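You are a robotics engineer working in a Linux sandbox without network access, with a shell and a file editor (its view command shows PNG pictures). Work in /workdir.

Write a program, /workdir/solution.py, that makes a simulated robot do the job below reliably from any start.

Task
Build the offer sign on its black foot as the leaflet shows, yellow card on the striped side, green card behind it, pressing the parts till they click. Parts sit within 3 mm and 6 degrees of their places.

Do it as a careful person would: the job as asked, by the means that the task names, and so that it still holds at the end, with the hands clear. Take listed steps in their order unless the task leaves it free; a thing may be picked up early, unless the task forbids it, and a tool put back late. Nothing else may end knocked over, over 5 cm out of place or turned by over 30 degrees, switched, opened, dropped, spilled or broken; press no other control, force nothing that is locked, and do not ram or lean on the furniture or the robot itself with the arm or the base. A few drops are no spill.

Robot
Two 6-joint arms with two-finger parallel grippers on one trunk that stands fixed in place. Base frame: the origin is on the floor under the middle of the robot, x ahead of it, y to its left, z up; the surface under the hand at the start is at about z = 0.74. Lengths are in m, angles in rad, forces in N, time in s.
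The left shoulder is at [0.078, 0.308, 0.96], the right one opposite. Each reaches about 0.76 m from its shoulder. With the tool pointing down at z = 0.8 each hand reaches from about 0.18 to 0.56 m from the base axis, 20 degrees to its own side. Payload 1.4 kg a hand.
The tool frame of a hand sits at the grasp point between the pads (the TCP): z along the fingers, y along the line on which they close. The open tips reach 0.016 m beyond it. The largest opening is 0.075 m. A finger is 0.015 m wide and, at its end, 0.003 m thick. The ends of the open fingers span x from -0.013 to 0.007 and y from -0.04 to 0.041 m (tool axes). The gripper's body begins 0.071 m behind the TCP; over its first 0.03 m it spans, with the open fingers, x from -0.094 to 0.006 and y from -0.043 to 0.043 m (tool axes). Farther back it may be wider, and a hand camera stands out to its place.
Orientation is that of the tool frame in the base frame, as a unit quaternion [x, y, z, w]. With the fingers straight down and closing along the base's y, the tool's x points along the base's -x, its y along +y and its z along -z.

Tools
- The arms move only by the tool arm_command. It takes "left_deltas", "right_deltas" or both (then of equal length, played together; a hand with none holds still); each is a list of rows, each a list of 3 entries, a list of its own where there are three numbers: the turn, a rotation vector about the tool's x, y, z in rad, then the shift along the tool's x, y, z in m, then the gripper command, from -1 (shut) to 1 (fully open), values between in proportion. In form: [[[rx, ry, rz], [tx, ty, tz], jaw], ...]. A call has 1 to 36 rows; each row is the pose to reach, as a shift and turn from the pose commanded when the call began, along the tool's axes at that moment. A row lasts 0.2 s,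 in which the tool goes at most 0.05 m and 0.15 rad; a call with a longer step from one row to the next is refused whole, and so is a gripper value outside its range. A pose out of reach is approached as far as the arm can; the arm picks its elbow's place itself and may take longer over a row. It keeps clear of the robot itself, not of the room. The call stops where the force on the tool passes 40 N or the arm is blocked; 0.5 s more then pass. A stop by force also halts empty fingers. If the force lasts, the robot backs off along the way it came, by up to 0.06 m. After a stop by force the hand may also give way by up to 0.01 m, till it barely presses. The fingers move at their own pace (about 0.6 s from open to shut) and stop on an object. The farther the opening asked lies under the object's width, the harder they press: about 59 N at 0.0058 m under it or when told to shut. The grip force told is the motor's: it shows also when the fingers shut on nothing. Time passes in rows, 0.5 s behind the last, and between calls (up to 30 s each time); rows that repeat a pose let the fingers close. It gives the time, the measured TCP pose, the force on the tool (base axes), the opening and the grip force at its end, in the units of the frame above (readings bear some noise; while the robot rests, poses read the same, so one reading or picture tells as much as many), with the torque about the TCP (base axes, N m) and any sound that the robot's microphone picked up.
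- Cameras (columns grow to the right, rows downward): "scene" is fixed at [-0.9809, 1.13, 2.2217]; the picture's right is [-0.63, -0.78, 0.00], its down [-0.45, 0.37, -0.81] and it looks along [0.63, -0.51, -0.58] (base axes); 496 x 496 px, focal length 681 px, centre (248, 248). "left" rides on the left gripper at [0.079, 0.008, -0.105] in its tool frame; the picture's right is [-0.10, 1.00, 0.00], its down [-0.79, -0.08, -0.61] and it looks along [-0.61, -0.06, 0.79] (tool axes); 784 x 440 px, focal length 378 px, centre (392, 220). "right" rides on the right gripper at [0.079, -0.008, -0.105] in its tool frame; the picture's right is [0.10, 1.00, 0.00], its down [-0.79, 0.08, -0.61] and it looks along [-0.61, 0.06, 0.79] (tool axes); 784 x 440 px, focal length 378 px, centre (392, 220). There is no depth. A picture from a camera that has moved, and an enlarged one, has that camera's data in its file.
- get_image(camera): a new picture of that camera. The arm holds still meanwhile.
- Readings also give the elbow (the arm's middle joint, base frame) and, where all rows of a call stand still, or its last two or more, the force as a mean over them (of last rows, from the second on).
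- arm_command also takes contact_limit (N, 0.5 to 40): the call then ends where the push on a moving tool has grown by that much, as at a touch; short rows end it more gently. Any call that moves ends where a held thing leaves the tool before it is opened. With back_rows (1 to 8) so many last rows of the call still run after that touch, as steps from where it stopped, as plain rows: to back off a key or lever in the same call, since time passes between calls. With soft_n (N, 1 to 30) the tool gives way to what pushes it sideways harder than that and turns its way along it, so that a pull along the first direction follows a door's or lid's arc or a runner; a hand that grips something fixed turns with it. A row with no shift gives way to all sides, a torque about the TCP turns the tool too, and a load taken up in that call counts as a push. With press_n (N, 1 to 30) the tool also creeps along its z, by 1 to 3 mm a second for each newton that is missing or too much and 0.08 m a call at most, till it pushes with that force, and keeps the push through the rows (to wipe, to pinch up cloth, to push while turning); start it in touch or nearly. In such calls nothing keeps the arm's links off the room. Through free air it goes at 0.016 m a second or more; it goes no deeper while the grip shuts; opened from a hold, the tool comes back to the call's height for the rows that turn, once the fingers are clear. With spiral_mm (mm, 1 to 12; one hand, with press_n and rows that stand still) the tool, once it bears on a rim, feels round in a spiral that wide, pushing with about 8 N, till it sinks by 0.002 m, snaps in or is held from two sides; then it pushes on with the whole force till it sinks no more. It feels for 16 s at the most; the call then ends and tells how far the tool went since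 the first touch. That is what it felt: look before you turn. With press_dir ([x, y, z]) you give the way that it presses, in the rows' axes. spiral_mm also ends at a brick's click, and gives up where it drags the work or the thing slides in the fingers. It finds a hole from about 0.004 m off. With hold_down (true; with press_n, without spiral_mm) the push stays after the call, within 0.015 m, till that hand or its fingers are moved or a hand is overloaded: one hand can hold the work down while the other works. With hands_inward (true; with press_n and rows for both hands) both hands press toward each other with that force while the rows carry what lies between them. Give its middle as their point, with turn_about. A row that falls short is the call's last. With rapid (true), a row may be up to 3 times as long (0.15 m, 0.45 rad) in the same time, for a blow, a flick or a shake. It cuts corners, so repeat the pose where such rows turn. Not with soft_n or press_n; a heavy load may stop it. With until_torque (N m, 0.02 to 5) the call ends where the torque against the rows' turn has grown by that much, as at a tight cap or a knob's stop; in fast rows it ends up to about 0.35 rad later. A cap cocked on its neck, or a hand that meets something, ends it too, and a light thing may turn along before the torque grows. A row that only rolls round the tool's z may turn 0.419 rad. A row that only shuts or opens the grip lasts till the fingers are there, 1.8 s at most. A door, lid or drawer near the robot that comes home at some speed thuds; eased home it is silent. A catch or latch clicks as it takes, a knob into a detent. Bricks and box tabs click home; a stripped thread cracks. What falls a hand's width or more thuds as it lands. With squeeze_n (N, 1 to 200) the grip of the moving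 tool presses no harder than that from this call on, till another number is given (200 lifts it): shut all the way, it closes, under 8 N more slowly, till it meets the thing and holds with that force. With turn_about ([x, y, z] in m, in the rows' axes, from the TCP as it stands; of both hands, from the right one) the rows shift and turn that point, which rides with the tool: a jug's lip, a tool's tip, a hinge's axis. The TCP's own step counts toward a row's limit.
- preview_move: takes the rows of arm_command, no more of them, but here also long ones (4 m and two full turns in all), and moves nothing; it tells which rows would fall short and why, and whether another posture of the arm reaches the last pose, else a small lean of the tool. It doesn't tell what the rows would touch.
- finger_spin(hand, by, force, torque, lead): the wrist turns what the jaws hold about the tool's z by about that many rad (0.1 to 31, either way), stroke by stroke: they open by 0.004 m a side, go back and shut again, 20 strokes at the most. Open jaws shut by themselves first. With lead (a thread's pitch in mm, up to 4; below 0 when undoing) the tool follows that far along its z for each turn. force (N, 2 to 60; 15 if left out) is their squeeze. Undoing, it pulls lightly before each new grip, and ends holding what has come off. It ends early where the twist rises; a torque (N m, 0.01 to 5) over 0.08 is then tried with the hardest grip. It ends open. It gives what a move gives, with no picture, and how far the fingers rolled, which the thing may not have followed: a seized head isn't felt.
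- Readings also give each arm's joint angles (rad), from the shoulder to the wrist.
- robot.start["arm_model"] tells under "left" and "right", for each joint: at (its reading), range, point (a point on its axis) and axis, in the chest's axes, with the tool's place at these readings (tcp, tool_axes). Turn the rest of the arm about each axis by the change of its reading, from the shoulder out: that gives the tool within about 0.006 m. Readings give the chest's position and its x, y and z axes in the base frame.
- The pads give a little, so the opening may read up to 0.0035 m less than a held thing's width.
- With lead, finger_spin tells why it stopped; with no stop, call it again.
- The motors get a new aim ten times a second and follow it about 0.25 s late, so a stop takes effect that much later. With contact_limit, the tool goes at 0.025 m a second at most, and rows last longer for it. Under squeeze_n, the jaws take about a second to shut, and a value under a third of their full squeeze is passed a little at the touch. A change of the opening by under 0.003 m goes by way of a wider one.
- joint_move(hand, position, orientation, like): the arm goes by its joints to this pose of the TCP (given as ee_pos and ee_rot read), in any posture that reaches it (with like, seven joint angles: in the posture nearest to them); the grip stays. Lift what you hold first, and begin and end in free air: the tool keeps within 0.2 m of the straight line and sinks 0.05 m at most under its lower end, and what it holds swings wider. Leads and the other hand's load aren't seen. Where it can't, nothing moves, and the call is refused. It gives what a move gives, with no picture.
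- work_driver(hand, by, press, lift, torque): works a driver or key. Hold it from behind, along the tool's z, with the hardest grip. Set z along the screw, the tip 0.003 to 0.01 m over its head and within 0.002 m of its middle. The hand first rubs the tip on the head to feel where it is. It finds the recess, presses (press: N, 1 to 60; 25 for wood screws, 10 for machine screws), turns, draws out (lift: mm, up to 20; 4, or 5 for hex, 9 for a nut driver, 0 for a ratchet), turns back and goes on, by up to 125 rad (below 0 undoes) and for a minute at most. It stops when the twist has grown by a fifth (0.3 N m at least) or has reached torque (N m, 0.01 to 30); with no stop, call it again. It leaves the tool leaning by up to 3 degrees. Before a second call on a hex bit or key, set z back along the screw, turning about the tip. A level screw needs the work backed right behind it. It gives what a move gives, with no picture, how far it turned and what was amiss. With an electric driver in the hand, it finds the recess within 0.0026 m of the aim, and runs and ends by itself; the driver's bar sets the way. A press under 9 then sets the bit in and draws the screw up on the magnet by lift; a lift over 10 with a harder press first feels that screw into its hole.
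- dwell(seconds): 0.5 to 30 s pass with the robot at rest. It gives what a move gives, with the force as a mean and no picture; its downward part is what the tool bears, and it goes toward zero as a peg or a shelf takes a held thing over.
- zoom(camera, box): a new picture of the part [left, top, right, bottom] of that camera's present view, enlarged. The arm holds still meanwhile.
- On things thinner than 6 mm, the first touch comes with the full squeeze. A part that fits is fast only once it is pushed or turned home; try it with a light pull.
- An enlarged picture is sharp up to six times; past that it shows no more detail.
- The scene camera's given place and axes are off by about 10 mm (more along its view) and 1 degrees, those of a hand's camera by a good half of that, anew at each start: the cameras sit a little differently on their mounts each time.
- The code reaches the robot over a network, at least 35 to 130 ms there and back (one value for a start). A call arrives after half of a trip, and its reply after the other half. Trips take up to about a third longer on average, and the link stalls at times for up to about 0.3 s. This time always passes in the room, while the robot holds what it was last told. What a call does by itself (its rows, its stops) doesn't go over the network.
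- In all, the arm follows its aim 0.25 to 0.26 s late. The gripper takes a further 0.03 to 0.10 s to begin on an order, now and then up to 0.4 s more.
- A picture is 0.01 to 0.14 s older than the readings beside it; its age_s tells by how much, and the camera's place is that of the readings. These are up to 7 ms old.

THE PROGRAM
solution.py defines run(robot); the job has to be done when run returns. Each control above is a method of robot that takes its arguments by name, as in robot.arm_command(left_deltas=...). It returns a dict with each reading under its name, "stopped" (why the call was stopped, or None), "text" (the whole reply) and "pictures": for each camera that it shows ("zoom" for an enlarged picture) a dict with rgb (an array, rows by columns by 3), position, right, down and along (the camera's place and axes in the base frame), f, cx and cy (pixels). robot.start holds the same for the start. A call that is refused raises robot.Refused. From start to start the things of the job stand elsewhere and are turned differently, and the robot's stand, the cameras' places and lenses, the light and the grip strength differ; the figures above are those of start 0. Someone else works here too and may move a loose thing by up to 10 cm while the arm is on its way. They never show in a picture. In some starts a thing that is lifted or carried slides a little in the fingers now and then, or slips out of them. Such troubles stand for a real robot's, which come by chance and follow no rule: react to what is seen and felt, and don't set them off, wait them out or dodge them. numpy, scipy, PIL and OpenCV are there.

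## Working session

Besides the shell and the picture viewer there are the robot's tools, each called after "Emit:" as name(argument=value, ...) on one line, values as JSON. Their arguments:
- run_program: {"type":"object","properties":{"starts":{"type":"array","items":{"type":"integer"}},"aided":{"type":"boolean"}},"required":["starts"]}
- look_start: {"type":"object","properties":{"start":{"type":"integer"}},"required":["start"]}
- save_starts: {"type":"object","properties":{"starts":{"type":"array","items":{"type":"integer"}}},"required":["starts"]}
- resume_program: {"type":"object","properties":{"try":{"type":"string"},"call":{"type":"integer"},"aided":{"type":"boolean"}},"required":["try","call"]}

Start 0 reads:
time_s: 0.0
left_ee_pos: [0.287, 0.4253, 0.957]
left_ee_rot: [-0.001, 1.0, 0.006, 0.002]
left_contact_force: [0.0, -0.2, 0.8]
left_ft_torque: [-0.01, -0.01, 0.03]
left_gripper_width: 0.0749
left_grasp_force: 0.1
left_joint angles: [-0.428, 0.098, 0.0, 1.815, 1.222, 1.58, -0.426]
left_elbow: [0.1006, 0.3185, 1.2245]
right_ee_pos: [0.3478, -0.1864, 0.9578]
right_ee_rot: [0.0, 1.0, 0.002, -0.001]
right_contact_force: [-0.4, 0.3, 0.1]
right_ft_torque: [0.02, 0.05, 0.01]
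right_gripper_width: 0.0748
right_grasp_force: 0.1
right_joint angles: [0.328, 0.304, 0.0, 1.562, 1.276, 1.566, 0.328]
right_elbow: [0.1558, -0.2678, 1.2097]
chest position: [-0.0, 0.0, 0.9599]
chest axes: [[1.0, 0.0, 0.0], [0.0, 1.0, 0.0], [0.0, 0.0, 1.0]]
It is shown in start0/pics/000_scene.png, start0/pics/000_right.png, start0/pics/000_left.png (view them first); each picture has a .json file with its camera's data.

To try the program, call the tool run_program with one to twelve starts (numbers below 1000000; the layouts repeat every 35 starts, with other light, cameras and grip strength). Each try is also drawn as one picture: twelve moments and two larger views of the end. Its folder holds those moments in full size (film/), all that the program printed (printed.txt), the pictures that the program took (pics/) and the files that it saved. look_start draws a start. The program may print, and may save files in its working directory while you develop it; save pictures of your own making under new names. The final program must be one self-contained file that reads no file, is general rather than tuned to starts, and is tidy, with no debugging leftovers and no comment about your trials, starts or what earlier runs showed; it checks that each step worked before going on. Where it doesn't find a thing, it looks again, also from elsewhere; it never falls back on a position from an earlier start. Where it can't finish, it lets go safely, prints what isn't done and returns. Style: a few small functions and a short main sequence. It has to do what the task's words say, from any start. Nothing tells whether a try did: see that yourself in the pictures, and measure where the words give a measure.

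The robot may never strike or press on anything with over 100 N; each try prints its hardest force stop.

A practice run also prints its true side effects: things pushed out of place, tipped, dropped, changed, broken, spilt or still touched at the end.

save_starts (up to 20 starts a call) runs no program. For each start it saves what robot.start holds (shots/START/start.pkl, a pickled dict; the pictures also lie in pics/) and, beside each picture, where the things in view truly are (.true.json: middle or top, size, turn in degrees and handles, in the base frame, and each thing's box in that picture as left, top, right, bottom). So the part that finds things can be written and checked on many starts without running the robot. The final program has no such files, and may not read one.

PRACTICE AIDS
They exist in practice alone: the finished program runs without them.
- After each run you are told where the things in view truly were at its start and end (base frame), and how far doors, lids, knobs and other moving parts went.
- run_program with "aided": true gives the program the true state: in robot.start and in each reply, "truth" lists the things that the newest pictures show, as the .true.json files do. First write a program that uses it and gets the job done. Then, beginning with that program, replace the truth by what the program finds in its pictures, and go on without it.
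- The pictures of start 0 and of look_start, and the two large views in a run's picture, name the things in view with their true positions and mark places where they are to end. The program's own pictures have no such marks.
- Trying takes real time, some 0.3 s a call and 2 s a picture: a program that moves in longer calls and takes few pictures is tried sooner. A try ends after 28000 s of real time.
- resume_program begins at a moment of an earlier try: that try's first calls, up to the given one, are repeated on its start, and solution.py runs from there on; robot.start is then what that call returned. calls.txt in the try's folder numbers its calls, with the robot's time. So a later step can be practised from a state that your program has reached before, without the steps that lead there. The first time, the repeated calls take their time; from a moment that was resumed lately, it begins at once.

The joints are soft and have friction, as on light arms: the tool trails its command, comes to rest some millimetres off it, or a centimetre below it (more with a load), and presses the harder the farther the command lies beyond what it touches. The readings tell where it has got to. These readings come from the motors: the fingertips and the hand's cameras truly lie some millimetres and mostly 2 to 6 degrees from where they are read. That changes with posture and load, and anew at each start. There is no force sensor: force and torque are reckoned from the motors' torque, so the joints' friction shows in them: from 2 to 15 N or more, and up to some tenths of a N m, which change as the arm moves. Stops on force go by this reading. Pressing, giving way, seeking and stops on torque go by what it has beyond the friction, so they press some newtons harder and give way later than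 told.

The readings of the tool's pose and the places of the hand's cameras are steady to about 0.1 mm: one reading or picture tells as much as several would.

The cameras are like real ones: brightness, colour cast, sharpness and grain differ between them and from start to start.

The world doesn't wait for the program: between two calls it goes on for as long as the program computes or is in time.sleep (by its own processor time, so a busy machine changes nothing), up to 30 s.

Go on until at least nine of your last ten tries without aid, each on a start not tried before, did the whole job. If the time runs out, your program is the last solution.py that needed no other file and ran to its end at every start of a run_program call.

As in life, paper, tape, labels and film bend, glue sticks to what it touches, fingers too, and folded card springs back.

```bash
cd /workdir; ls -laR . | head -50; cat start0/pics/*.json; nproc; python3 -V
```

```text
.:
total 16
drwxr-xr-x  4 agent agent 4096 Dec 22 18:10 .
drwxr-xr-x 22 root  root  4096 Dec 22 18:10 ..
drwxr-xr-x  2 agent agent 4096 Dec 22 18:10 pics
drwxr-xr-x  3 agent agent 4096 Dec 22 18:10 start0

./pics:
total 8
drwxr-xr-x 2 agent agent 4096 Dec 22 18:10 .
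drwxr-xr-x 4 agent agent 4096 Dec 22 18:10 ..

./start0:
total 12
drwxr-xr-x 3 agent agent 4096 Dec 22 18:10 .
drwxr-xr-x 4 agent agent 4096 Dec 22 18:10 ..
drwxr-xr-x 2 agent agent 4096 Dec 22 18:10 pics

./start0/pics:
total 1164
drwxr-xr-x 2 agent agent   4096 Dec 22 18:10 .
drwxr-xr-x 3 agent agent   4096 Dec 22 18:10 ..
-rw-r--r-- 1 agent agent    198 Jan  1  1970 000_left.json
-rw-r--r-- 1 agent agent 374078 Jan  1  1970 000_left.png
-rw-r--r-- 1 agent agent    196 Jan  1  1970 000_right.json
-rw-r--r-- 1 agent agent 426311 Jan  1  1970 000_right.png
-rw-r--r-- 1 agent agent    196 Jan  1  1970 000_scene.json
-rw-r--r-- 1 agent agent 362918 Jan  1  1970 000_scene.png
{"position": [0.2078, 0.4321, 1.0612], "right": [0.0945, 0.9955, 0.0111], "down": [0.7849, -0.0814, 0.6143], "along": [0.6124, -0.0493, -0.789], "f": 377.6, "cx": 392.0, "cy": 220.0, "age_s": 0.131}{"position": [0.2689, -0.194, 1.063], "right": [-0.0978, 0.9952, 0.0031], "down": [0.7884, 0.0756, 0.6106], "along": [0.6074, 0.0621, -0.792], "f": 377.6, "cx": 392.0, "cy": 220.0, "age_s": 0.108}{"position": [-0.9809, 1.13, 2.2217], "right": [-0.627, -0.779, 0.0], "down": [-0.4544, 0.3657, -0.8123], "along": [0.6328, -0.5093, -0.5833], "f": 681.4, "cx": 248.0, "cy": 248.0, "age_s": 0.102}2
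Python 3.13.15
```

View /workdir/start0/pics/000_scene.png

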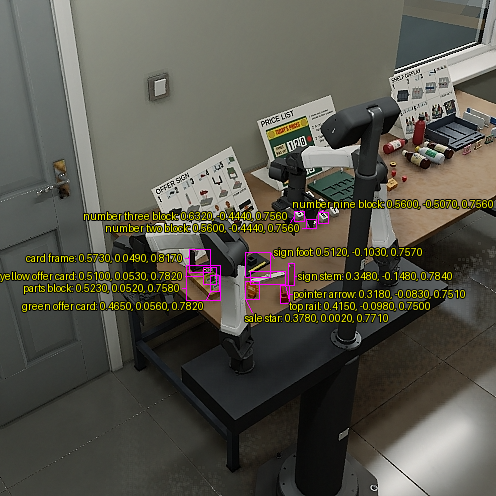

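View /workdir/start0/pics/000_right.png

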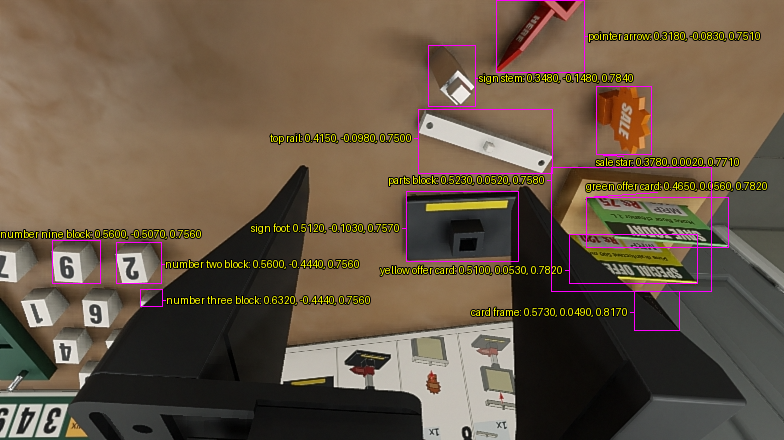

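View /workdir/start0/pics/000_left.png

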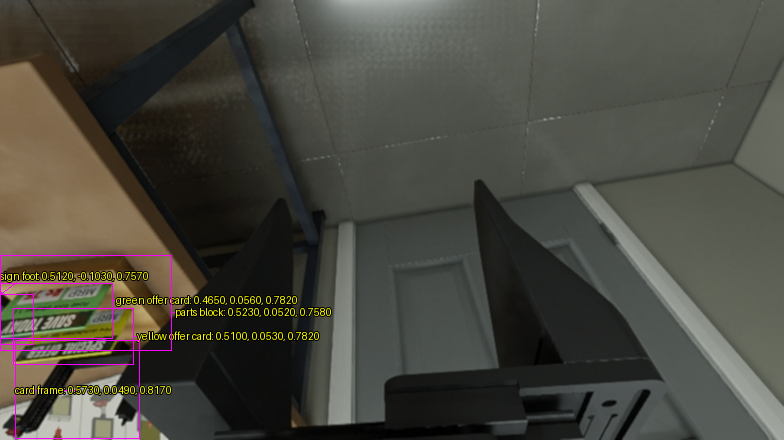

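Emit:
save_starts(starts=[0,1,2,3,4,5,6,7,8,9,10,11,12,13,14,15,16,17,18,19])

```text
shots/0: start.pkl, pics/000_scene.true.json, pics/000_right.true.json, pics/000_left.true.json
shots/1: start.pkl, pics/000_scene.true.json, pics/000_right.true.json, pics/000_left.true.json
shots/2: start.pkl, pics/000_scene.true.json, pics/000_right.true.json, pics/000_left.true.json
shots/3: start.pkl, pics/000_scene.true.json, pics/000_right.true.json, pics/000_left.true.json
shots/4: start.pkl, pics/000_scene.true.json, pics/000_right.true.json, pics/000_left.true.json
shots/5: start.pkl, pics/000_scene.true.json, pics/000_right.true.json, pics/000_left.true.json
shots/6: start.pkl, pics/000_scene.true.json, pics/000_right.true.json, pics/000_left.true.json
shots/7: start.pkl, pics/000_scene.true.json, pics/000_right.true.json, pics/000_left.true.json
shots/8: start.pkl, pics/000_scene.true.json, pics/000_right.true.json, pics/000_left.true.json
shots/9: start.pkl, pics/000_scene.true.json, pics/000_right.true.json, pics/000_left.true.json
shots/10: start.pkl, pics/000_scene.true.json, pics/000_right.true.json, pics/000_left.true.json
shots/11: start.pkl, pics/000_scene.true.json, pics/000_right.true.json, pics/000_left.true.json
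shots/12: start.pkl, pics/000_scene.true.json, pics/000_right.true.json, pics/000_left.true.json
shots/13: start.pkl, pics/000_scene.true.json, pics/000_right.true.json, pics/000_left.true.json
shots/14: start.pkl, pics/000_scene.true.json, pics/000_right.true.json, pics/000_left.true.json
shots/15: start.pkl, pics/000_scene.true.json, pics/000_right.true.json, pics/000_left.true.json
shots/16: start.pkl, pics/000_scene.true.json, pics/000_right.true.json, pics/000_left.true.json
shots/17: start.pkl, pics/000_scene.true.json, pics/000_right.true.json, pics/000_left.true.json
shots/18: start.pkl, pics/000_scene.true.json, pics/000_right.true.json, pics/000_left.true.json
shots/19: start.pkl, pics/000_scene.true.json, pics/000_right.true.json, pics/000_left.true.json
```

Emit:
look_start(start=1)

```text
time_s: 0.0
left_ee_pos: [0.2932, 0.4111, 0.9552]
left_ee_rot: [0.001, 1.0, 0.006, -0.003]
left_contact_force: [1.2, 0.1, 0.5]
left_ft_torque: [0.0, 0.0, 0.02]
left_gripper_width: 0.0749
left_grasp_force: 0.1
left_joint angles: [-0.374, 0.105, 0.0, 1.813, 1.223, 1.583, -0.375]
left_elbow: [0.1061, 0.3151, 1.2232]
right_ee_pos: [0.2805, -0.1812, 1.0124]
right_ee_rot: [0.001, 1.0, 0.003, 0.0]
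right_contact_force: [0.0, -0.3, -0.1]
right_ft_torque: [0.03, 0.02, -0.03]
right_gripper_width: 0.0751
right_grasp_force: 0.1
right_joint angles: [0.419, 0.072, 0.0, 1.623, 1.445, 1.567, 0.422]
right_elbow: [0.0955, -0.2851, 1.2255]
chest position: [-0.0001, 0.0001, 0.96]
chest axes: [[1.0, 0.0, 0.0], [0.0, 1.0, 0.0], [0.0, 0.0, 1.0]]
pictures: runs/002_start1/pics/000_scene.png, runs/002_start1/pics/000_right.png, runs/002_start1/pics/000_left.png
```

```bash
cd /workdir; cat shots/0/pics/000_scene.true.json; echo; cat shots/0/pics/000_right.true.json; python3 -c "
import pickle
s=pickle.load(open('shots/0/start.pkl','rb'))
for k,v in s.items():
    if k=='pictures':
        for c,p in v.items(): print(c,{a:(b.shape if hasattr(b,'shape') else b) for a,b in p.items()})
    else: print(k,v)
"
```

```text
{"time_s": 0.0, "things": [{"name": "sign foot", "centre": [0.512, -0.103, 0.757], "size": [0.12, 0.08, 0.034], "yaw": -85.0, "tilt": 0, "foot_top_z": [0.74, 0.774], "box": [245, 252, 270, 277]}, {"name": "pointer arrow", "centre": [0.318, -0.083, 0.751], "size": [0.079, 0.026, 0.022], "yaw": -31.0, "tilt": 0, "foot_top_z": [0.74, 0.762], "box": [280, 285, 289, 303]}, {"name": "green offer card", "centre": [0.465, 0.056, 0.782], "size": [0.104, 0.002, 0.073], "yaw": -94.0, "tilt": 2, "foot_top_z": [0.746, 0.819], "box": [210, 275, 219, 291]}, {"name": "yellow offer card", "centre": [0.51, 0.053, 0.782], "size": [0.104, 0.002, 0.073], "yaw": -94.0, "tilt": 2, "foot_top_z": [0.746, 0.819], "box": [203, 267, 216, 284]}, {"name": "sign stem", "centre": [0.348, -0.148, 0.784], "size": [0.016, 0.016, 0.088], "yaw": -128.0, "tilt": 0, "foot_top_z": [0.74, 0.828], "box": [288, 263, 294, 285]}, {"name": "card frame", "centre": [0.573, 0.049, 0.817], "size": [0.119, 0.018, 0.106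], "yaw": -94.0, "tilt": 0, "foot_top_z": [0.764, 0.869], "box": [189, 249, 210, 272]}, {"name": "top rail", "centre": [0.415, -0.098, 0.75], "size": [0.125, 0.018, 0.021], "yaw": 74.0, "tilt": 0, "foot_top_z": [0.74, 0.761], "box": [250, 271, 285, 284]}, {"name": "sale star", "centre": [0.378, 0.002, 0.771], "size": [0.054, 0.016, 0.063], "yaw": -163.0, "tilt": 0, "foot_top_z": [0.74, 0.803], "box": [245, 281, 259, 299]}, {"name": "parts block", "centre": [0.523, 0.052, 0.758], "size": [0.13, 0.16, 0.037], "yaw": -94.0, "tilt": 0, "foot_top_z": [0.74, 0.777], "box": [186, 265, 220, 300]}, {"name": "number two block", "centre": [0.56, -0.444, 0.756], "size": [0.026, 0.03, 0.032], "yaw": -85.0, "tilt": 0, "foot_top_z": [0.74, 0.772], "box": [306, 219, 316, 228]}, {"name": "number three block", "centre": [0.632, -0.444, 0.756], "size": [0.026, 0.03, 0.032], "yaw": -91.0, "tilt": 0, "foot_top_z": [0.74, 0.772], "box": [294, 211, 304, 221]}, {"name": "number nine block", "centre": [0.56, -0.507, 0.756], "size": [0.026, 0.03, 0.032], "yaw": -94.0, "tilt": 0, "foot_top_z": [0.74, 0.772], "box": [318, 212, 328, 223]}]}
{"time_s": 0.0, "things": [{"name": "sign foot", "centre": [0.512, -0.103, 0.757], "size": [0.12, 0.08, 0.034], "yaw": -85.0, "tilt": 0, "foot_top_z": [0.74, 0.774], "box": [406, 191, 518, 261]}, {"name": "pointer arrow", "centre": [0.318, -0.083, 0.751], "size": [0.079, 0.026, 0.022], "yaw": -31.0, "tilt": 0, "foot_top_z": [0.74, 0.762], "box": [496, 0, 584, 72]}, {"name": "green offer card", "centre": [0.465, 0.056, 0.782], "size": [0.104, 0.002, 0.073], "yaw": -94.0, "tilt": 2, "foot_top_z": [0.746, 0.819], "box": [586, 197, 728, 247]}, {"name": "yellow offer card", "centre": [0.51, 0.053, 0.782], "size": [0.104, 0.002, 0.073], "yaw": -94.0, "tilt": 2, "foot_top_z":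 [0.746, 0.819], "box": [569, 234, 697, 283]}, {"name": "sign stem", "centre": [0.348, -0.148, 0.784], "size": [0.016, 0.016, 0.088], "yaw": -128.0, "tilt": 0, "foot_top_z": [0.74, 0.828], "box": [428, 45, 475, 106]}, {"name": "card frame", "centre": [0.573, 0.049, 0.817], "size": [0.119, 0.018, 0.106], "yaw": -94.0, "tilt": 0, "foot_top_z": [0.764, 0.869], "box": [634, 291, 679, 330]}, {"name": "top rail", "centre": [0.415, -0.098, 0.75], "size": [0.125, 0.018, 0.021], "yaw": 74.0, "tilt": 0, "foot_top_z": [0.74, 0.761], "box": [418, 109, 552, 173]}, {"name": "sale star", "centre": [0.378, 0.002, 0.771], "size": [0.054, 0.016, 0.063], "yaw": -163.0, "tilt": 0, "foot_top_z": [0.74, 0.803], "box": [596, 86, 651, 154]}, {"name": "parts block", "centre": [0.523, 0.052, 0.758], "size": [0.13, 0.16, 0.037], "yaw": -94.0, "tilt": 0, "foot_top_z": [0.74, 0.777], "box": [551, 167, 711, 291]}, {"name": "number two block", "centre": [0.56, -0.444, 0.756], "size": [0.026, 0.03, 0.032], "yaw": -85.0, "tilt": 0, "foot_top_z": [0.74, 0.772], "box": [116, 242, 161, 283]}, {"name": "number three block", "centre": [0.632, -0.444, 0.756], "size": [0.026, 0.03, 0.032], "yaw": -91.0, "tilt": 0, "foot_top_z": [0.74, 0.772], "box": [140, 289, 162, 306]}, {"name": "number nine block", "centre": [0.56, -0.507, 0.756], "size": [0.026, 0.03, 0.032], "yaw": -94.0, "tilt": 0, "foot_top_z": [0.74, 0.772], "box": [52, 240, 100, 283]}]}stopped None
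text time_s: 0.0
left_ee_pos: [0.287, 0.4253, 0.957]
left_ee_rot: [-0.001, 1.0, 0.006, 0.002]
left_contact_force: [0.0, -0.2, 0.8]
left_ft_torque: [-0.01, -0.01, 0.03]
left_gripper_width: 0.0749
left_grasp_force: 0.1
left_joint angles: [-0.428, 0.098, 0.0, 1.815, 1.222, 1.58, -0.426]
left_elbow: [0.1006, 0.3185, 1.2245]
right_ee_pos: [0.3478, -0.1864, 0.9578]
right_ee_rot: [0.0, 1.0, 0.002, -0.001]
right_contact_force: [-0.4, 0.3, 0.1]
right_ft_torque: [0.02, 0.05, 0.01]
right_gripper_width: 0.0748
right_grasp_force: 0.1
right_joint angles: [0.328, 0.304, 0.0, 1.562, 1.276, 1.566, 0.328]
right_elbow: [0.1558, -0.2678, 1.2097]
chest position: [-0.0, 0.0, 0.9599]
chest axes: [[1.0, 0.0, 0.0], [0.0, 1.0, 0.0], [0.0, 0.0, 1.0]]
time_s 0.0
left_ee_pos [0.287, 0.4253, 0.957]
left_ee_rot [-0.001, 1.0, 0.006, 0.002]
left_contact_force [0.0, -0.2, 0.8]
left_ft_torque [-0.01, -0.01, 0.03]
left_gripper_width 0.0749
left_grasp_force 0.1
left_joint angles [-0.428, 0.098, 0.0, 1.815, 1.222, 1.58, -0.426]
left_elbow [0.1006, 0.3185, 1.2245]
right_ee_pos [0.3478, -0.1864, 0.9578]
right_ee_rot [0.0, 1.0, 0.002, -0.001]
right_contact_force [-0.4, 0.3, 0.1]
right_ft_torque [0.02, 0.05, 0.01]
right_gripper_width 0.0748
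right_grasp_force 0.1
right_joint angles [0.328, 0.304, 0.0, 1.562, 1.276, 1.566, 0.328]
right_elbow [0.1558, -0.2678, 1.2097]
chest position [-0.0, 0.0, 0.9599]
chest axes [[1.0, 0.0, 0.0], [0.0, 1.0, 0.0], [0.0, 0.0, 1.0]]
scene {'position': (3,), 'right': (3,), 'down': (3,), 'along': (3,), 'f': 681.4, 'cx': 248.0, 'cy': 248.0, 'age_s': 0.102, 'rgb': (496, 496, 3)}
right {'position': (3,), 'right': (3,), 'down': (3,), 'along': (3,), 'f': 377.6, 'cx': 392.0, 'cy': 220.0, 'age_s': 0.108, 'rgb': (440, 784, 3)}
left {'position': (3,), 'right': (3,), 'down': (3,), 'along': (3,), 'f': 377.6, 'cx': 392.0, 'cy': 220.0, 'age_s': 0.131, 'rgb': (440, 784, 3)}
arm_model {'left': {'at': [-0.42813, 0.09704, 0.0, 1.81462, 1.22173, 1.58022, -0.42586], 'range': [[-2.58309, 3.01942], [-1.53589, 2.05949], [0.0, 0.0], [0.03491, 3.05433], [-1.53589, 1.53589], [0.03491, 3.10669], [-2.05949, 2.05949]], 'point': [[0.06, 0.3, -0.0409], [0.0782, 0.3083, 0.0], [0.0782, 0.3083, 0.0], [0.1015, 0.3189, 0.2628], [0.3298, 0.4231, 0.2374], [0.3663, 0.4398, 0.1637], [0.3304, 0.4238, 0.1281]], 'axis': [[0.0, 0.0, -1.0], [-0.4152, 0.9097, 0.0], [0.0, 0.0, 0.0], [-0.4152, 0.9097, 0.0], [-0.4152, 0.9097, 0.0], [0.9097, 0.4152, 0.0081], [-0.0034, -0.0119, 0.9999]], 'slides': [False, False, False, False, False, False, False], 'tcp': [0.2869, 0.4253, -0.003], 'tool_axes': [[-1.0, -0.0023, -0.0035], [-0.0024, 0.9999, 0.0119], [0.0034, 0.0119, -0.9999]]}, 'right': {'at': [0.32777, 0.30439, 0.0, 1.56242, 1.27601, 1.56626, 0.3276], 'range': [[-2.58309, 3.01942], [-1.53589, 2.05949], [0.0, 0.0], [0.03491, 3.05433], [-1.53589, 1.53589], [0.03491, 3.10669], [-2.05949, 2.05949]], 'point': [[0.06, -0.3, -0.0409], [0.0789, -0.2935, 0.0], [0.0789, -0.2935, 0.0], [0.1538, -0.2681, 0.2519], [0.3923, -0.187, 0.2378], [0.4296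, -0.1743, 0.1638], [0.3921, -0.1869, 0.1285]], 'axis': [[0.0, 0.0, 1.0], [-0.322, 0.9467, 0.0], [0.0, 0.0, 0.0], [-0.322, 0.9467, 0.0], [-0.322, 0.9467, 0.0], [-0.9467, -0.322, 0.0012], [-0.0026, 0.004, -1.0]], 'slides': [False, False, False, False, False, False, False], 'tcp': [0.3477, -0.1864, -0.0024], 'tool_axes': [[-1.0, -0.0002, 0.0026], [-0.0002, 1.0, 0.0039], [-0.0026, 0.004, -1.0]]}}
```

Emit:
save_starts(starts=[20,21,22,23,24,25,26,27,28,29,30,31,32,33,34])

```text
shots/20: start.pkl, pics/000_scene.true.json, pics/000_right.true.json, pics/000_left.true.json
shots/21: start.pkl, pics/000_scene.true.json, pics/000_right.true.json, pics/000_left.true.json
shots/22: start.pkl, pics/000_scene.true.json, pics/000_right.true.json, pics/000_left.true.json
shots/23: start.pkl, pics/000_scene.true.json, pics/000_right.true.json, pics/000_left.true.json
shots/24: start.pkl, pics/000_scene.true.json, pics/000_right.true.json, pics/000_left.true.json
shots/25: start.pkl, pics/000_scene.true.json, pics/000_right.true.json, pics/000_left.true.json
shots/26: start.pkl, pics/000_scene.true.json, pics/000_right.true.json, pics/000_left.true.json
shots/27: start.pkl, pics/000_scene.true.json, pics/000_right.true.json, pics/000_left.true.json
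shots/28: start.pkl, pics/000_scene.true.json, pics/000_right.true.json, pics/000_left.true.json
shots/29: start.pkl, pics/000_scene.true.json, pics/000_right.true.json, pics/000_left.true.json
shots/30: start.pkl, pics/000_scene.true.json, pics/000_right.true.json, pics/000_left.true.json
shots/31: start.pkl, pics/000_scene.true.json, pics/000_right.true.json, pics/000_left.true.json
shots/32: start.pkl, pics/000_scene.true.json, pics/000_right.true.json, pics/000_left.true.json
shots/33: start.pkl, pics/000_scene.true.json, pics/000_right.true.json, pics/000_left.true.json
shots/34: start.pkl, pics/000_scene.true.json, pics/000_right.true.json, pics/000_left.true.json
```

View /workdir/runs/002_start1/pics/000_right.png

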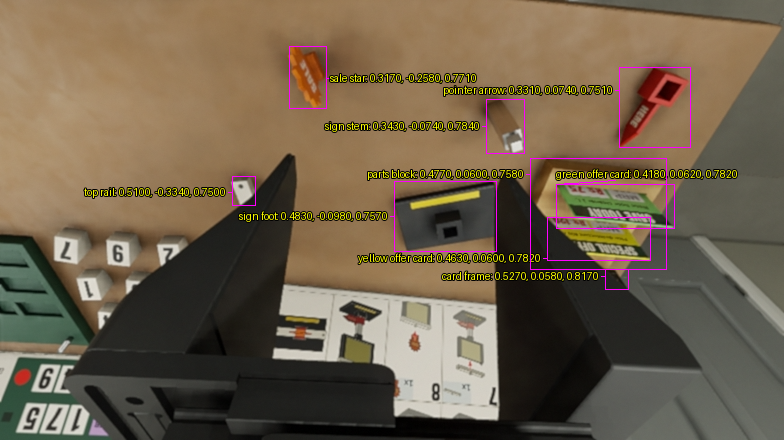

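```bash
cd /workdir; mkdir -p dev; cat > dev/layouts.py <<'E'
import json,pickle,numpy as np
from PIL import Image, ImageDraw
names=['sign foot','sign stem','pointer arrow','card frame','yellow offer card','green offer card','top rail','sale star','parts block']
im=Image.new('RGB',(7*280,5*240),'white');d=ImageDraw.Draw(im)
col=dict(zip(names,['black','gray','red','blue','gold','green','purple','orange','brown']))
for s in range(35):
    T={}
    for c in ['scene','left','right']:
        for t in json.load(open(f'shots/{s}/pics/000_{c}.true.json'))['things']: T[t['name']]=t
    st=pickle.load(open(f'shots/{s}/start.pkl','rb'))
    print(s,' '.join(f"{n.split()[-1] if 'card' not in n.split()[-1] else n.split()[0]}({T[n]['centre'][0]:.2f},{T[n]['centre'][1]:.2f},{T[n]['yaw']:.0f})" if n in T else n+'??' for n in names), T['sign foot']['foot_top_z'])
    ox,oy=(s%7)*280+140,(s//7)*240+235
    P=lambda x,y:(ox-y*290,oy-x*290)
    for n,t in T.items():
        c=np.array(t['centre'][:2]);a=np.radians(t['yaw']);u=np.array([np.cos(a),np.sin(a)])*t['size'][0]/2;v=np.array([-np.sin(a),np.cos(a)])*t['size'][1]/2
        d.polygon([P(*(c+i*u+j*v)) for i,j in[(1,1),(1,-1),(-1,-1),(-1,1)]],outline=col.get(n,'cyan'))
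    for h in['left','right']:
        p=P(*st[h+'_ee_pos'][:2]);d.ellipse([p[0]-3,p[1]-3,p[0]+3,p[1]+3],fill='magenta')
    for y in(.3,-.3):
        p=P(.06,y);d.ellipse([p[0]-5,p[1]-5,p[0]+5,p[1]+5],fill='black')
    d.text((ox-130,oy-230),str(s),fill='black')
    d.rectangle([ox-140,oy-235,ox+140,oy+5],outline='black')
im.save('dev/layouts.png')
E
python3 dev/layouts.py
```

```text
0 foot(0.51,-0.10,-85) stem(0.35,-0.15,-128) arrow(0.32,-0.08,-31) frame(0.57,0.05,-94) yellow(0.51,0.05,-94) green(0.47,0.06,-94) rail(0.41,-0.10,74) star(0.38,0.00,-163) block(0.52,0.05,-94) [0.74, 0.774]
1 foot(0.48,-0.10,-72) stem(0.34,-0.07,-64) arrow(0.33,0.07,-10) frame(0.53,0.06,-92) yellow(0.46,0.06,-92) green(0.42,0.06,-92) rail(0.51,-0.33,10) star(0.32,-0.26,24) block(0.48,0.06,-92) [0.74, 0.774]
2 foot(0.51,-0.09,-93) stem(0.42,-0.08,-119) arrow(0.36,0.03,39) frame(0.56,0.07,-92) yellow(0.49,0.07,-92) green(0.45,0.08,-92) rail(0.33,-0.19,62) star(0.41,-0.19,133) block(0.51,0.07,-92) [0.74, 0.774]
3 foot(0.47,-0.16,-15) stem(0.34,-0.19,-91) arrow(0.34,-0.09,4) frame(0.54,-0.01,-95) yellow(0.47,0.00,-95) green(0.43,0.00,-95) rail(0.51,-0.30,44) star(0.31,0.05,-124) block(0.49,-0.00,-95) [0.74, 0.774]
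4 foot(0.41,0.04,87) stem(0.35,-0.08,-122) arrow(0.25,0.19,-45) frame(0.44,0.23,-90) yellow(0.38,0.23,-90) green(0.33,0.23,-90) rail(0.36,-0.18,124) star(0.30,0.08,-52) block(0.39,0.23,-90) [0.74, 0.774]
5 foot(0.58,0.02,4) stem(0.48,0.03,-106) arrow(0.40,0.12,-150) frame(0.60,0.22,-86) yellow(0.53,0.21,-86) green(0.49,0.21,-86) rail(0.48,-0.16,170) star(0.69,0.10,75) block(0.55,0.21,-86) [0.74, 0.774]
6 foot(0.44,-0.16,116) stem(0.41,-0.31,-117) arrow(0.27,0.03,95) frame(0.47,0.01,-97) yellow(0.41,0.01,-97) green(0.36,0.02,-97) rail(0.29,-0.24,-77) star(0.56,-0.03,-95) block(0.42,0.01,-97) [0.74, 0.774]
7 foot(0.43,-0.05,-88) stem(0.36,-0.06,-68) arrow(0.27,0.03,-127) frame(0.53,0.10,-100) yellow(0.47,0.11,-100) green(0.42,0.12,-100) rail(0.43,-0.20,122) star(0.32,0.18,-168) block(0.48,0.11,-100) [0.74, 0.774]
8 foot(0.45,-0.01,-152) stem(0.49,-0.14,-124) arrow(0.30,0.03,27) frame(0.50,0.15,-99) yellow(0.44,0.16,-99) green(0.39,0.17,-99) rail(0.35,-0.15,-176) star(0.31,0.24,29) block(0.45,0.16,-99) [0.74, 0.774]
9 foot(0.48,-0.09,-108) stem(0.40,-0.26,-62) arrow(0.25,-0.02,115) frame(0.50,0.07,-92) yellow(0.44,0.07,-92) green(0.39,0.07,-92) rail(0.27,-0.18,20) star(0.47,-0.24,72) block(0.45,0.07,-92) [0.74, 0.774]
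10 foot(0.46,-0.10,117) stem(0.41,-0.23,-67) arrow(0.32,-0.03,178) frame(0.52,0.06,-93) yellow(0.46,0.07,-93) green(0.41,0.07,-93) rail(0.33,-0.17,54) star(0.29,0.07,-144) block(0.47,0.06,-93) [0.74, 0.774]
11 foot(0.45,-0.13,-98) stem(0.39,-0.27,-110) arrow(0.28,0.03,53) frame(0.51,0.02,-97) yellow(0.44,0.03,-97) green(0.40,0.04,-97) rail(0.53,-0.36,-117) star(0.55,-0.17,71) block(0.46,0.03,-97) [0.74, 0.774]
12 foot(0.48,-0.17,83) stem(0.40,-0.12,-128) arrow(0.47,-0.06,-166) frame(0.54,0.05,-91) yellow(0.47,0.05,-91) green(0.43,0.05,-91) rail(0.30,-0.14,142) star(0.39,-0.29,-81) block(0.49,0.05,-91) [0.74, 0.774]
13 foot(0.37,-0.16,-166) stem(0.34,-0.27,-109) arrow(0.26,0.00,14) frame(0.53,-0.01,-93) yellow(0.47,-0.01,-93) green(0.42,-0.01,-93) rail(0.48,-0.30,161) star(0.23,-0.21,-113) block(0.48,-0.01,-93) [0.74, 0.774]
14 foot(0.52,-0.09,-99) stem(0.41,-0.15,-79) arrow(0.31,-0.04,119) frame(0.56,0.07,-96) yellow(0.49,0.08,-96) green(0.45,0.08,-96) rail(0.37,-0.24,-127) star(0.60,-0.10,73) parts block?? [0.74, 0.774]
15 foot(0.46,0.06,25) stem(0.38,-0.04,-117) arrow(0.30,0.05,-75) frame(0.47,0.22,-92) yellow(0.41,0.22,-92) green(0.36,0.22,-92) rail(0.34,-0.15,120) star(0.52,-0.09,-79) block(0.42,0.22,-92) [0.74, 0.774]
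16 foot(0.44,0.04,124) stem(0.39,-0.08,-121) arrow(0.28,0.20,-11) frame(0.49,0.22,-84) yellow(0.42,0.22,-84) green(0.38,0.21,-84) rail(0.29,-0.03,72) star(0.44,-0.09,90) block(0.44,0.22,-84) [0.74, 0.774]
17 foot(0.51,-0.11,-101) stem(0.38,-0.14,-106) arrow(0.29,0.12,4) frame(0.52,0.08,-78) yellow(0.46,0.07,-78) green(0.41,0.06,-78) rail(0.41,-0.21,-175) star(0.60,-0.17,88) block(0.47,0.07,-78) [0.74, 0.774]
18 foot(0.58,-0.14,-98) stem(0.47,-0.19,-79) arrow(0.40,-0.01,-129) frame(0.60,0.07,-89) yellow(0.53,0.06,-89) green(0.49,0.06,-89) rail(0.42,-0.13,-174) star(0.41,-0.28,-45) parts block?? [0.74, 0.774]
19 foot(0.53,-0.09,-19) stem(0.43,-0.06,-69) arrow(0.32,-0.06,-168) frame(0.52,0.10,-85) yellow(0.46,0.10,-85) green(0.41,0.09,-85) rail(0.36,-0.25,-115) star(0.39,-0.13,31) block(0.47,0.10,-85) [0.74, 0.774]
20 foot(0.57,-0.00,-86) stem(0.47,-0.10,-101) arrow(0.35,0.07,73) frame(0.57,0.17,-82) yellow(0.50,0.16,-82) green(0.46,0.15,-82) rail(0.38,-0.06,104) star(0.48,-0.02,-177) block(0.52,0.16,-82) [0.74, 0.774]
21 foot(0.55,0.04,-114) stem(0.40,0.01,-66) arrow(0.28,0.26,52) frame(0.59,0.23,-90) yellow(0.53,0.23,-90) green(0.48,0.23,-90) rail(0.41,-0.17,26) star(0.39,0.10,27) block(0.54,0.23,-90) [0.74, 0.774]
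22 foot(0.47,-0.03,99) stem(0.34,-0.06,-103) arrow(0.28,0.19,-150) frame(0.52,0.16,-82) yellow(0.46,0.15,-82) green(0.41,0.14,-82) rail(0.27,0.07,80) star(0.32,-0.01,123) block(0.47,0.15,-82) [0.74, 0.774]
23 foot(0.58,-0.13,-132) stem(0.47,-0.12,-63) arrow(0.62,0.02,-71) frame(0.55,0.12,-90) yellow(0.48,0.12,-90) green(0.44,0.12,-90) rail(0.37,-0.12,-131) star(0.34,0.06,87) block(0.50,0.12,-90) [0.74, 0.774]
24 foot(0.50,-0.09,-58) stem(0.49,-0.19,-61) arrow(0.36,0.06,33) frame(0.57,0.07,-93) yellow(0.51,0.08,-93) green(0.46,0.08,-93) rail(0.33,-0.23,-83) star(0.38,-0.12,-148) block(0.52,0.07,-93) [0.74, 0.774]
25 foot(0.51,-0.11,-78) stem(0.45,-0.24,-115) arrow(0.28,0.07,120) frame(0.53,0.06,-92) yellow(0.47,0.06,-92) green(0.42,0.06,-92) rail(0.36,-0.09,173) star(0.25,-0.05,-112) block(0.48,0.06,-92) [0.74, 0.774]
26 foot(0.54,-0.18,-149) stem(0.47,-0.28,-85) arrow(0.37,-0.04,81) frame(0.59,0.02,-92) yellow(0.52,0.02,-92) green(0.48,0.03,-92) rail(0.38,-0.26,101) star(0.30,-0.25,109) parts block?? [0.74, 0.774]
27 foot(0.59,-0.06,162) stem(0.39,-0.00,-66) arrow(0.36,0.20,77) frame(0.61,0.15,-82) yellow(0.55,0.15,-82) green(0.50,0.14,-82) rail(0.32,0.07,88) star(0.47,-0.04,93) block(0.56,0.15,-82) [0.74, 0.774]
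28 foot(0.49,-0.10,-109) stem(0.39,-0.08,-95) arrow(0.32,-0.09,-96) frame(0.49,0.06,-87) yellow(0.43,0.06,-87) green(0.38,0.06,-87) rail(0.32,-0.27,-97) star(0.46,-0.28,-50) block(0.44,0.06,-87) [0.74, 0.774]
29 foot(0.49,-0.16,2) stem(0.34,-0.13,-117) arrow(0.28,0.04,-112) frame(0.51,0.04,-101) yellow(0.44,0.05,-101) green(0.40,0.06,-101) rail(0.37,-0.28,82) star(0.47,-0.08,-173) block(0.46,0.05,-101) [0.74, 0.774]
30 foot(0.38,-0.14,69) stem(0.39,-0.25,-97) arrow(0.24,0.05,-134) frame(0.49,0.02,-85) yellow(0.43,0.02,-85) green(0.39,0.01,-85) rail(0.28,-0.15,82) star(0.40,-0.31,10) block(0.44,0.02,-85) [0.74, 0.774]
31 foot(0.44,-0.11,-91) stem(0.33,-0.12,-75) arrow(0.31,0.02,-1) frame(0.52,0.07,-72) yellow(0.46,0.05,-72) green(0.41,0.04,-72) rail(0.29,-0.20,137) star(0.32,0.10,133) block(0.47,0.06,-72) [0.74, 0.774]
32 foot(0.48,-0.20,62) stem(0.39,-0.15,-122) arrow(0.36,0.11,172) frame(0.49,-0.01,-82) yellow(0.42,-0.02,-82) green(0.38,-0.03,-82) rail(0.29,-0.24,-169) star(0.25,-0.14,14) block(0.44,-0.02,-82) [0.74, 0.774]
33 foot(0.39,0.06,-120) stem(0.43,-0.05,-76) arrow(0.32,-0.13,174) frame(0.42,0.22,-91) yellow(0.35,0.22,-91) green(0.31,0.22,-91) top rail?? star(0.23,-0.17,-82) block(0.37,0.22,-91) [0.74, 0.774]
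34 foot(0.50,0.06,-113) stem(0.36,-0.01,-68) arrow(0.31,0.24,115) frame(0.52,0.23,-94) yellow(0.45,0.23,-94) green(0.41,0.23,-94) rail(0.27,0.11,108) star(0.46,-0.10,141) block(0.47,0.23,-94) [0.74, 0.774]
```

View /workdir/dev/layouts.png

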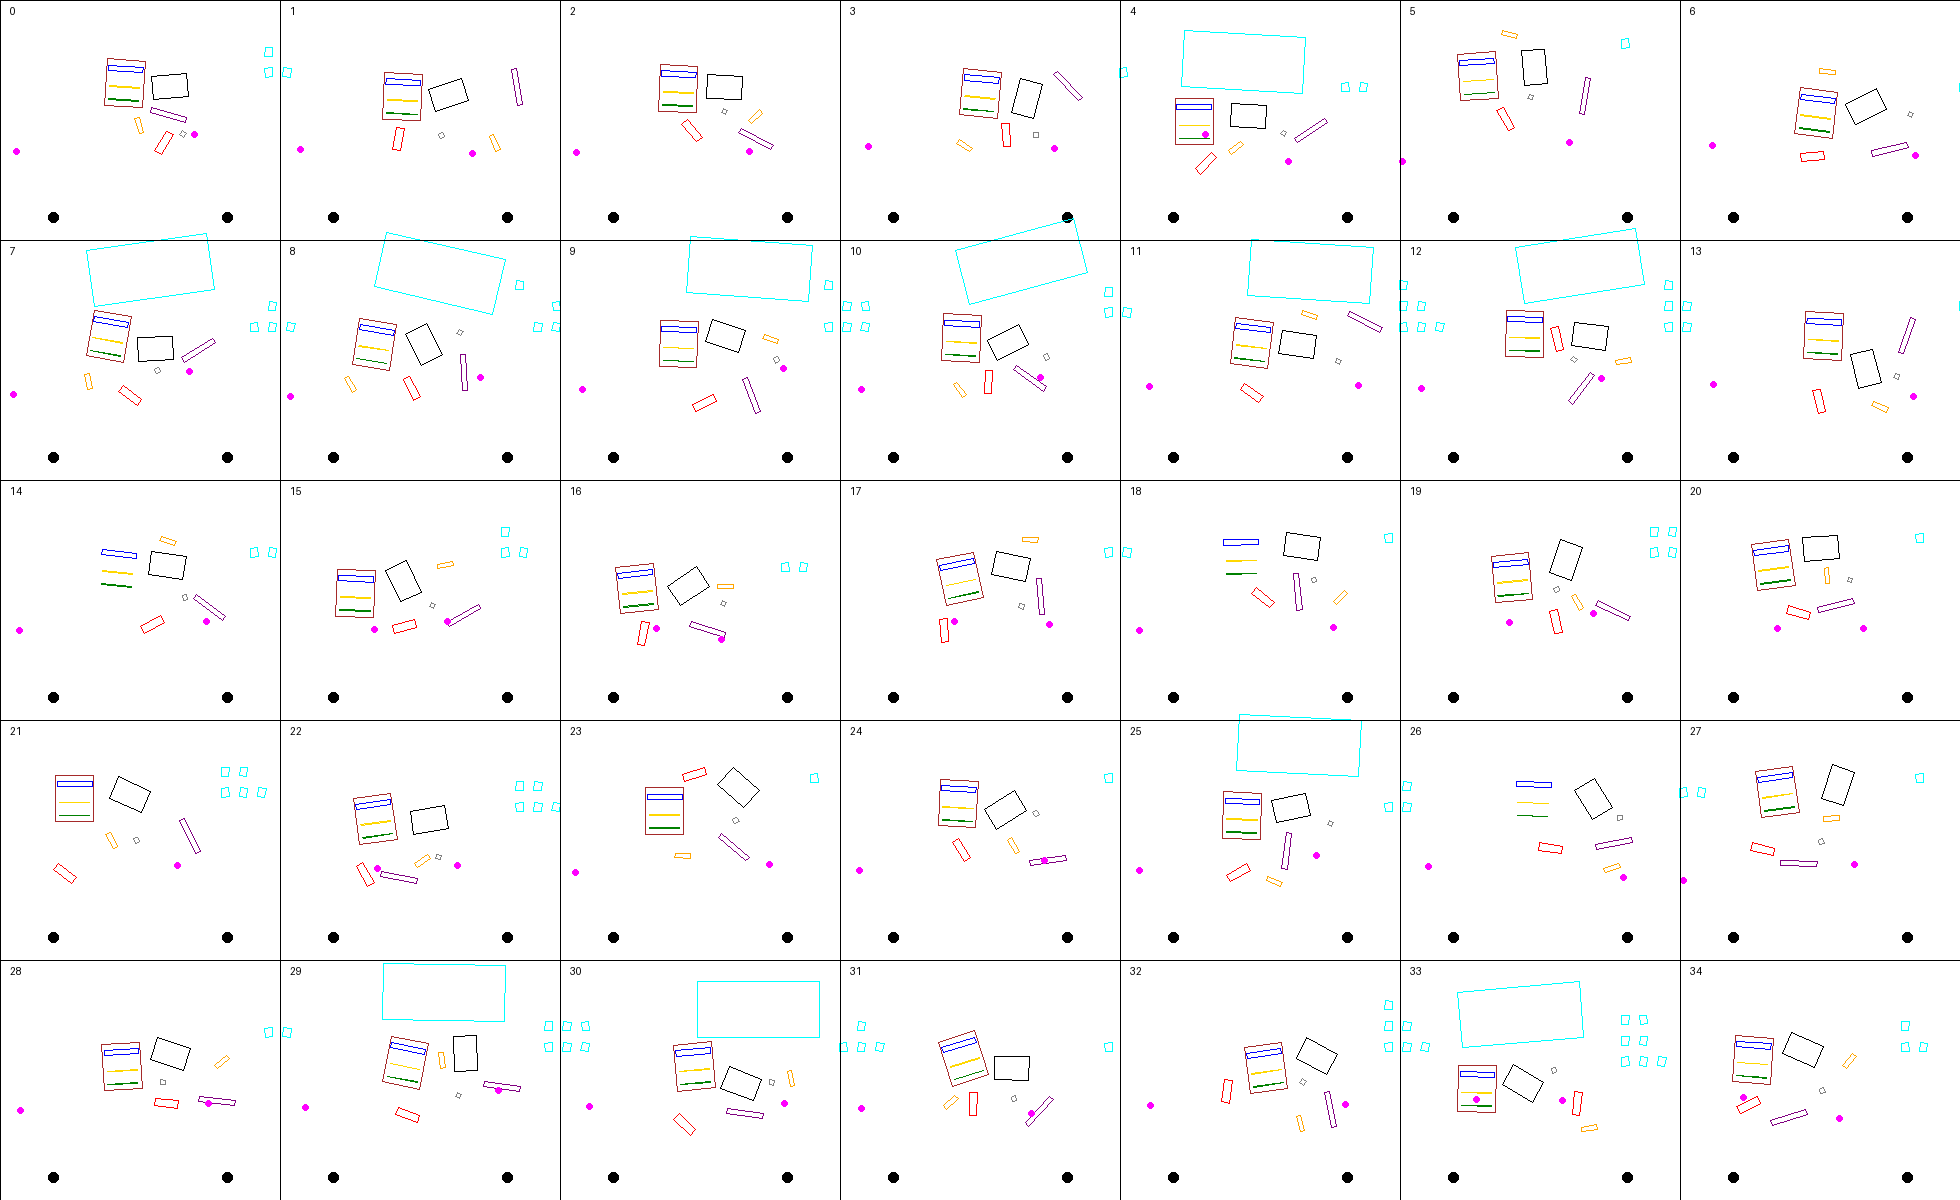

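```bash
cd /workdir; cat > dev/base.py <<'E'
import numpy as np, pickle, json
from scipy.spatial.transform import Rotation as Rot
from PIL import Image
def Rz(a): return Rot.from_rotvec([0,0,a]).as_matrix()
def Ry(a): return Rot.from_rotvec([0,a,0]).as_matrix()
DOWN=np.diag([-1.,1,-1])
class Arm:
    def __init__(s,robot,side):
        s.r=robot;s.side=side;s.last=robot.start;s.p=np.array(robot.start[side+'_ee_pos']);s.R=Rot.from_quat(robot.start[side+'_ee_rot']).as_matrix();s.jaw=1.
    def meas(s): return np.array(s.last[s.side+'_ee_pos']),Rot.from_quat(s.last[s.side+'_ee_rot']).as_matrix()
    def go(s,p=None,R=None,jaw=None,v=.04,hold=0,**k):
        p=s.p if p is None else np.array(p,float);R=s.R if R is None else R
        if jaw is not None:s.jaw=jaw
        d=s.R.T@(p-s.p);w=Rot.from_matrix(s.R.T@R).as_rotvec()
        n=max(1,int(np.ceil(max(np.linalg.norm(d)/v,np.linalg.norm(w)/.14))))
        rows=[[list(w*i/n),list(d*i/n),s.jaw] for i in list(range(1,n+1))+[n]*hold]
        s.last=s.r.arm_command(**{s.side+'_deltas':rows},**k);s.p=p;s.R=R
        mp,mR=s.meas()
        print(s.side,'cmd',p.round(4),'err',((mp-p)*1000).round(1),np.degrees(Rot.from_matrix(mR@R.T).as_rotvec()).round(2),'F',s.last[s.side+'_contact_force'],s.last['stopped'],list(s.last['pictures']))
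        return s.last
E
cat dev/base.py > solution.py; cat >> solution.py <<'E'
def run(robot):
    a=Arm(robot,'right')
    r=a.go([.47,-.12,1.0],Ry(-.35)@DOWN)
    print(r['text'])
    r=robot.get_image(camera='right');print(r['text'])
    r=a.go([.5,-.1,1.02],Ry(-.8)@DOWN)
    r=robot.get_image(camera='right')
    r=robot.zoom(camera='right',box=[200,0,600,240]);print(r['text']);print({k:(v.shape if k=='rgb' else v) for k,v in r['pictures']['zoom'].items()})
    robot.zoom(camera='scene',box=[140,130,270,260])
    robot.zoom(camera='scene',box=[180,220,310,320])
E
```

```text
(no output)
```

Emit:
run_program(starts=[0], aided=true)

```text
start 0: the program ran to its end; ended at 4 s after 7 calls; force stops 0; side effects: none; picture: runs/004_start0/film.png
truly, at the start (base frame, m): sign foot middle [0.512, -0.103, 0.757], turned -85.0 degrees; pointer arrow middle [0.318, -0.083, 0.751], turned -31.0 degrees; green offer card middle [0.465, 0.056, 0.782], turned -94.0 degrees; yellow offer card middle [0.51, 0.053, 0.782], turned -94.0 degrees; sign stem middle [0.348, -0.148, 0.784], turned -128.0 degrees; card frame middle [0.573, 0.049, 0.817], turned -94.0 degrees; top rail middle [0.415, -0.098, 0.75], turned 74.0 degrees; sale star middle [0.378, 0.002, 0.771], turned -163.0 degrees; parts block middle [0.523, 0.052, 0.758], turned -94.0 degrees; number two block middle [0.56, -0.444, 0.756], turned -85.0 degrees; number three block middle [0.632, -0.444, 0.756], turned -91.0 degrees; number nine block middle [0.56, -0.507, 0.756], turned -94.0 degrees
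truly, at the end (base frame, m): sign foot middle [0.512, -0.103, 0.757], turned -85.0 degrees; pointer arrow middle [0.318, -0.083, 0.751], turned -31.0 degrees; green offer card middle [0.465, 0.056, 0.782], turned -94.0 degrees; yellow offer card middle [0.51, 0.053, 0.782], turned -94.0 degrees; sign stem middle [0.348, -0.148, 0.784], turned -128.0 degrees; card frame middle [0.573, 0.049, 0.817], turned -94.0 degrees; top rail middle [0.415, -0.098, 0.75], turned 74.0 degrees; sale star middle [0.378, 0.002, 0.771], turned -163.0 degrees; parts block middle [0.523, 0.052, 0.758], turned -94.0 degrees; offer sign leaflet middle [0.781, -0.104, 0.873], turned -79.0 degrees; number two block middle [0.56, -0.444, 0.756], turned -85.0 degrees; number three block middle [0.632, -0.444, 0.756], turned -91.0 degrees
right cmd [ 0.47 -0.12  1.  ] err [-1.1 -2.1  1.3] [0.11 0.02 0.02] F [-4.7, -1.7, -2.7] None []
time_s: 1.5
left_ee_pos: [0.287, 0.4254, 0.957]
left_ee_rot: [-0.001, 1.0, 0.006, 0.002]
left_contact_force: [-0.3, 0.7, -0.5]
left_ft_torque: [-0.01, 0.02, -0.02]
left_gripper_width: 0.0749
left_grasp_force: 0.1
left_joint angles: [-0.428, 0.098, 0.0, 1.815, 1.222, 1.581, -0.426]
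left_elbow: [0.1006, 0.3185, 1.2245]
right_ee_pos: [0.4689, -0.1221, 1.0013]
right_ee_rot: [0.0, 0.985, 0.001, 0.174]
right_contact_force: [-4.7, -1.7, -2.7]
right_ft_torque: [0.03, -0.02, -0.01]
right_gripper_width: 0.0748
right_grasp_force: 0.1
right_joint angles: [0.424, 0.576, 0.0, 0.99, 1.257, 1.71, 0.401]
right_elbow: [0.2077, -0.2328, 1.1818]
right joints allow a turn about the tool's z of: [1.571, -2.443]
chest position: [-0.0, 0.0, 0.9599]
chest axes: [[1.0, 0.0, 0.0], [0.0, 1.0, 0.0], [0.0, 0.0, 1.0]]
taken
right cmd [ 0.5  -0.1   1.02] err [ 1. -1. -2.] [ 0.03  0.55 -0.36] F [2.0, 2.3, 2.2] None []
1.83 times; it has an f, cx and cy of its own
{'position': array([ 0.3705, -0.106 ,  1.0359]), 'right': array([-0.0623,  0.9956, -0.0704]), 'down': array([0.1188, 0.0775, 0.9899]), 'along': array([ 0.9909,  0.0534, -0.1231]), 'f': 692.2, 'cx': 377.3, 'cy': 403.3, 'age_s': 0.113, 'rgb': (440, 784, 3)}
```

```bash
cd /workdir; ls -R runs/004_start0; cat runs/004_start0/calls.txt
```

```text
runs/004_start0:
calls.txt
film
film.png
pics
printed.txt
solution.py

runs/004_start0/film:
00_0s.png
01_0s.png
02_0s.png
03_0s.png
04_0s.png
05_0s.png
06_4s.png
07_4s.png
08_4s.png
09_4s.png
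10_4s.png
11_4s.png

runs/004_start0/pics:
000_left.json
000_left.png
000_right.json
000_right.png
000_scene.json
000_scene.png
002_right.json
002_right.png
004_right.json
004_right.png
005_zoom.json
005_zoom.png
006_zoom.json
006_zoom.png
007_zoom.json
007_zoom.png
1 1.5 s arm_command
2 1.6 s get_image
3 3.1 s arm_command
4 3.2 s get_image
5 3.4 s zoom
6 3.5 s zoom
7 3.6 s zoom
```

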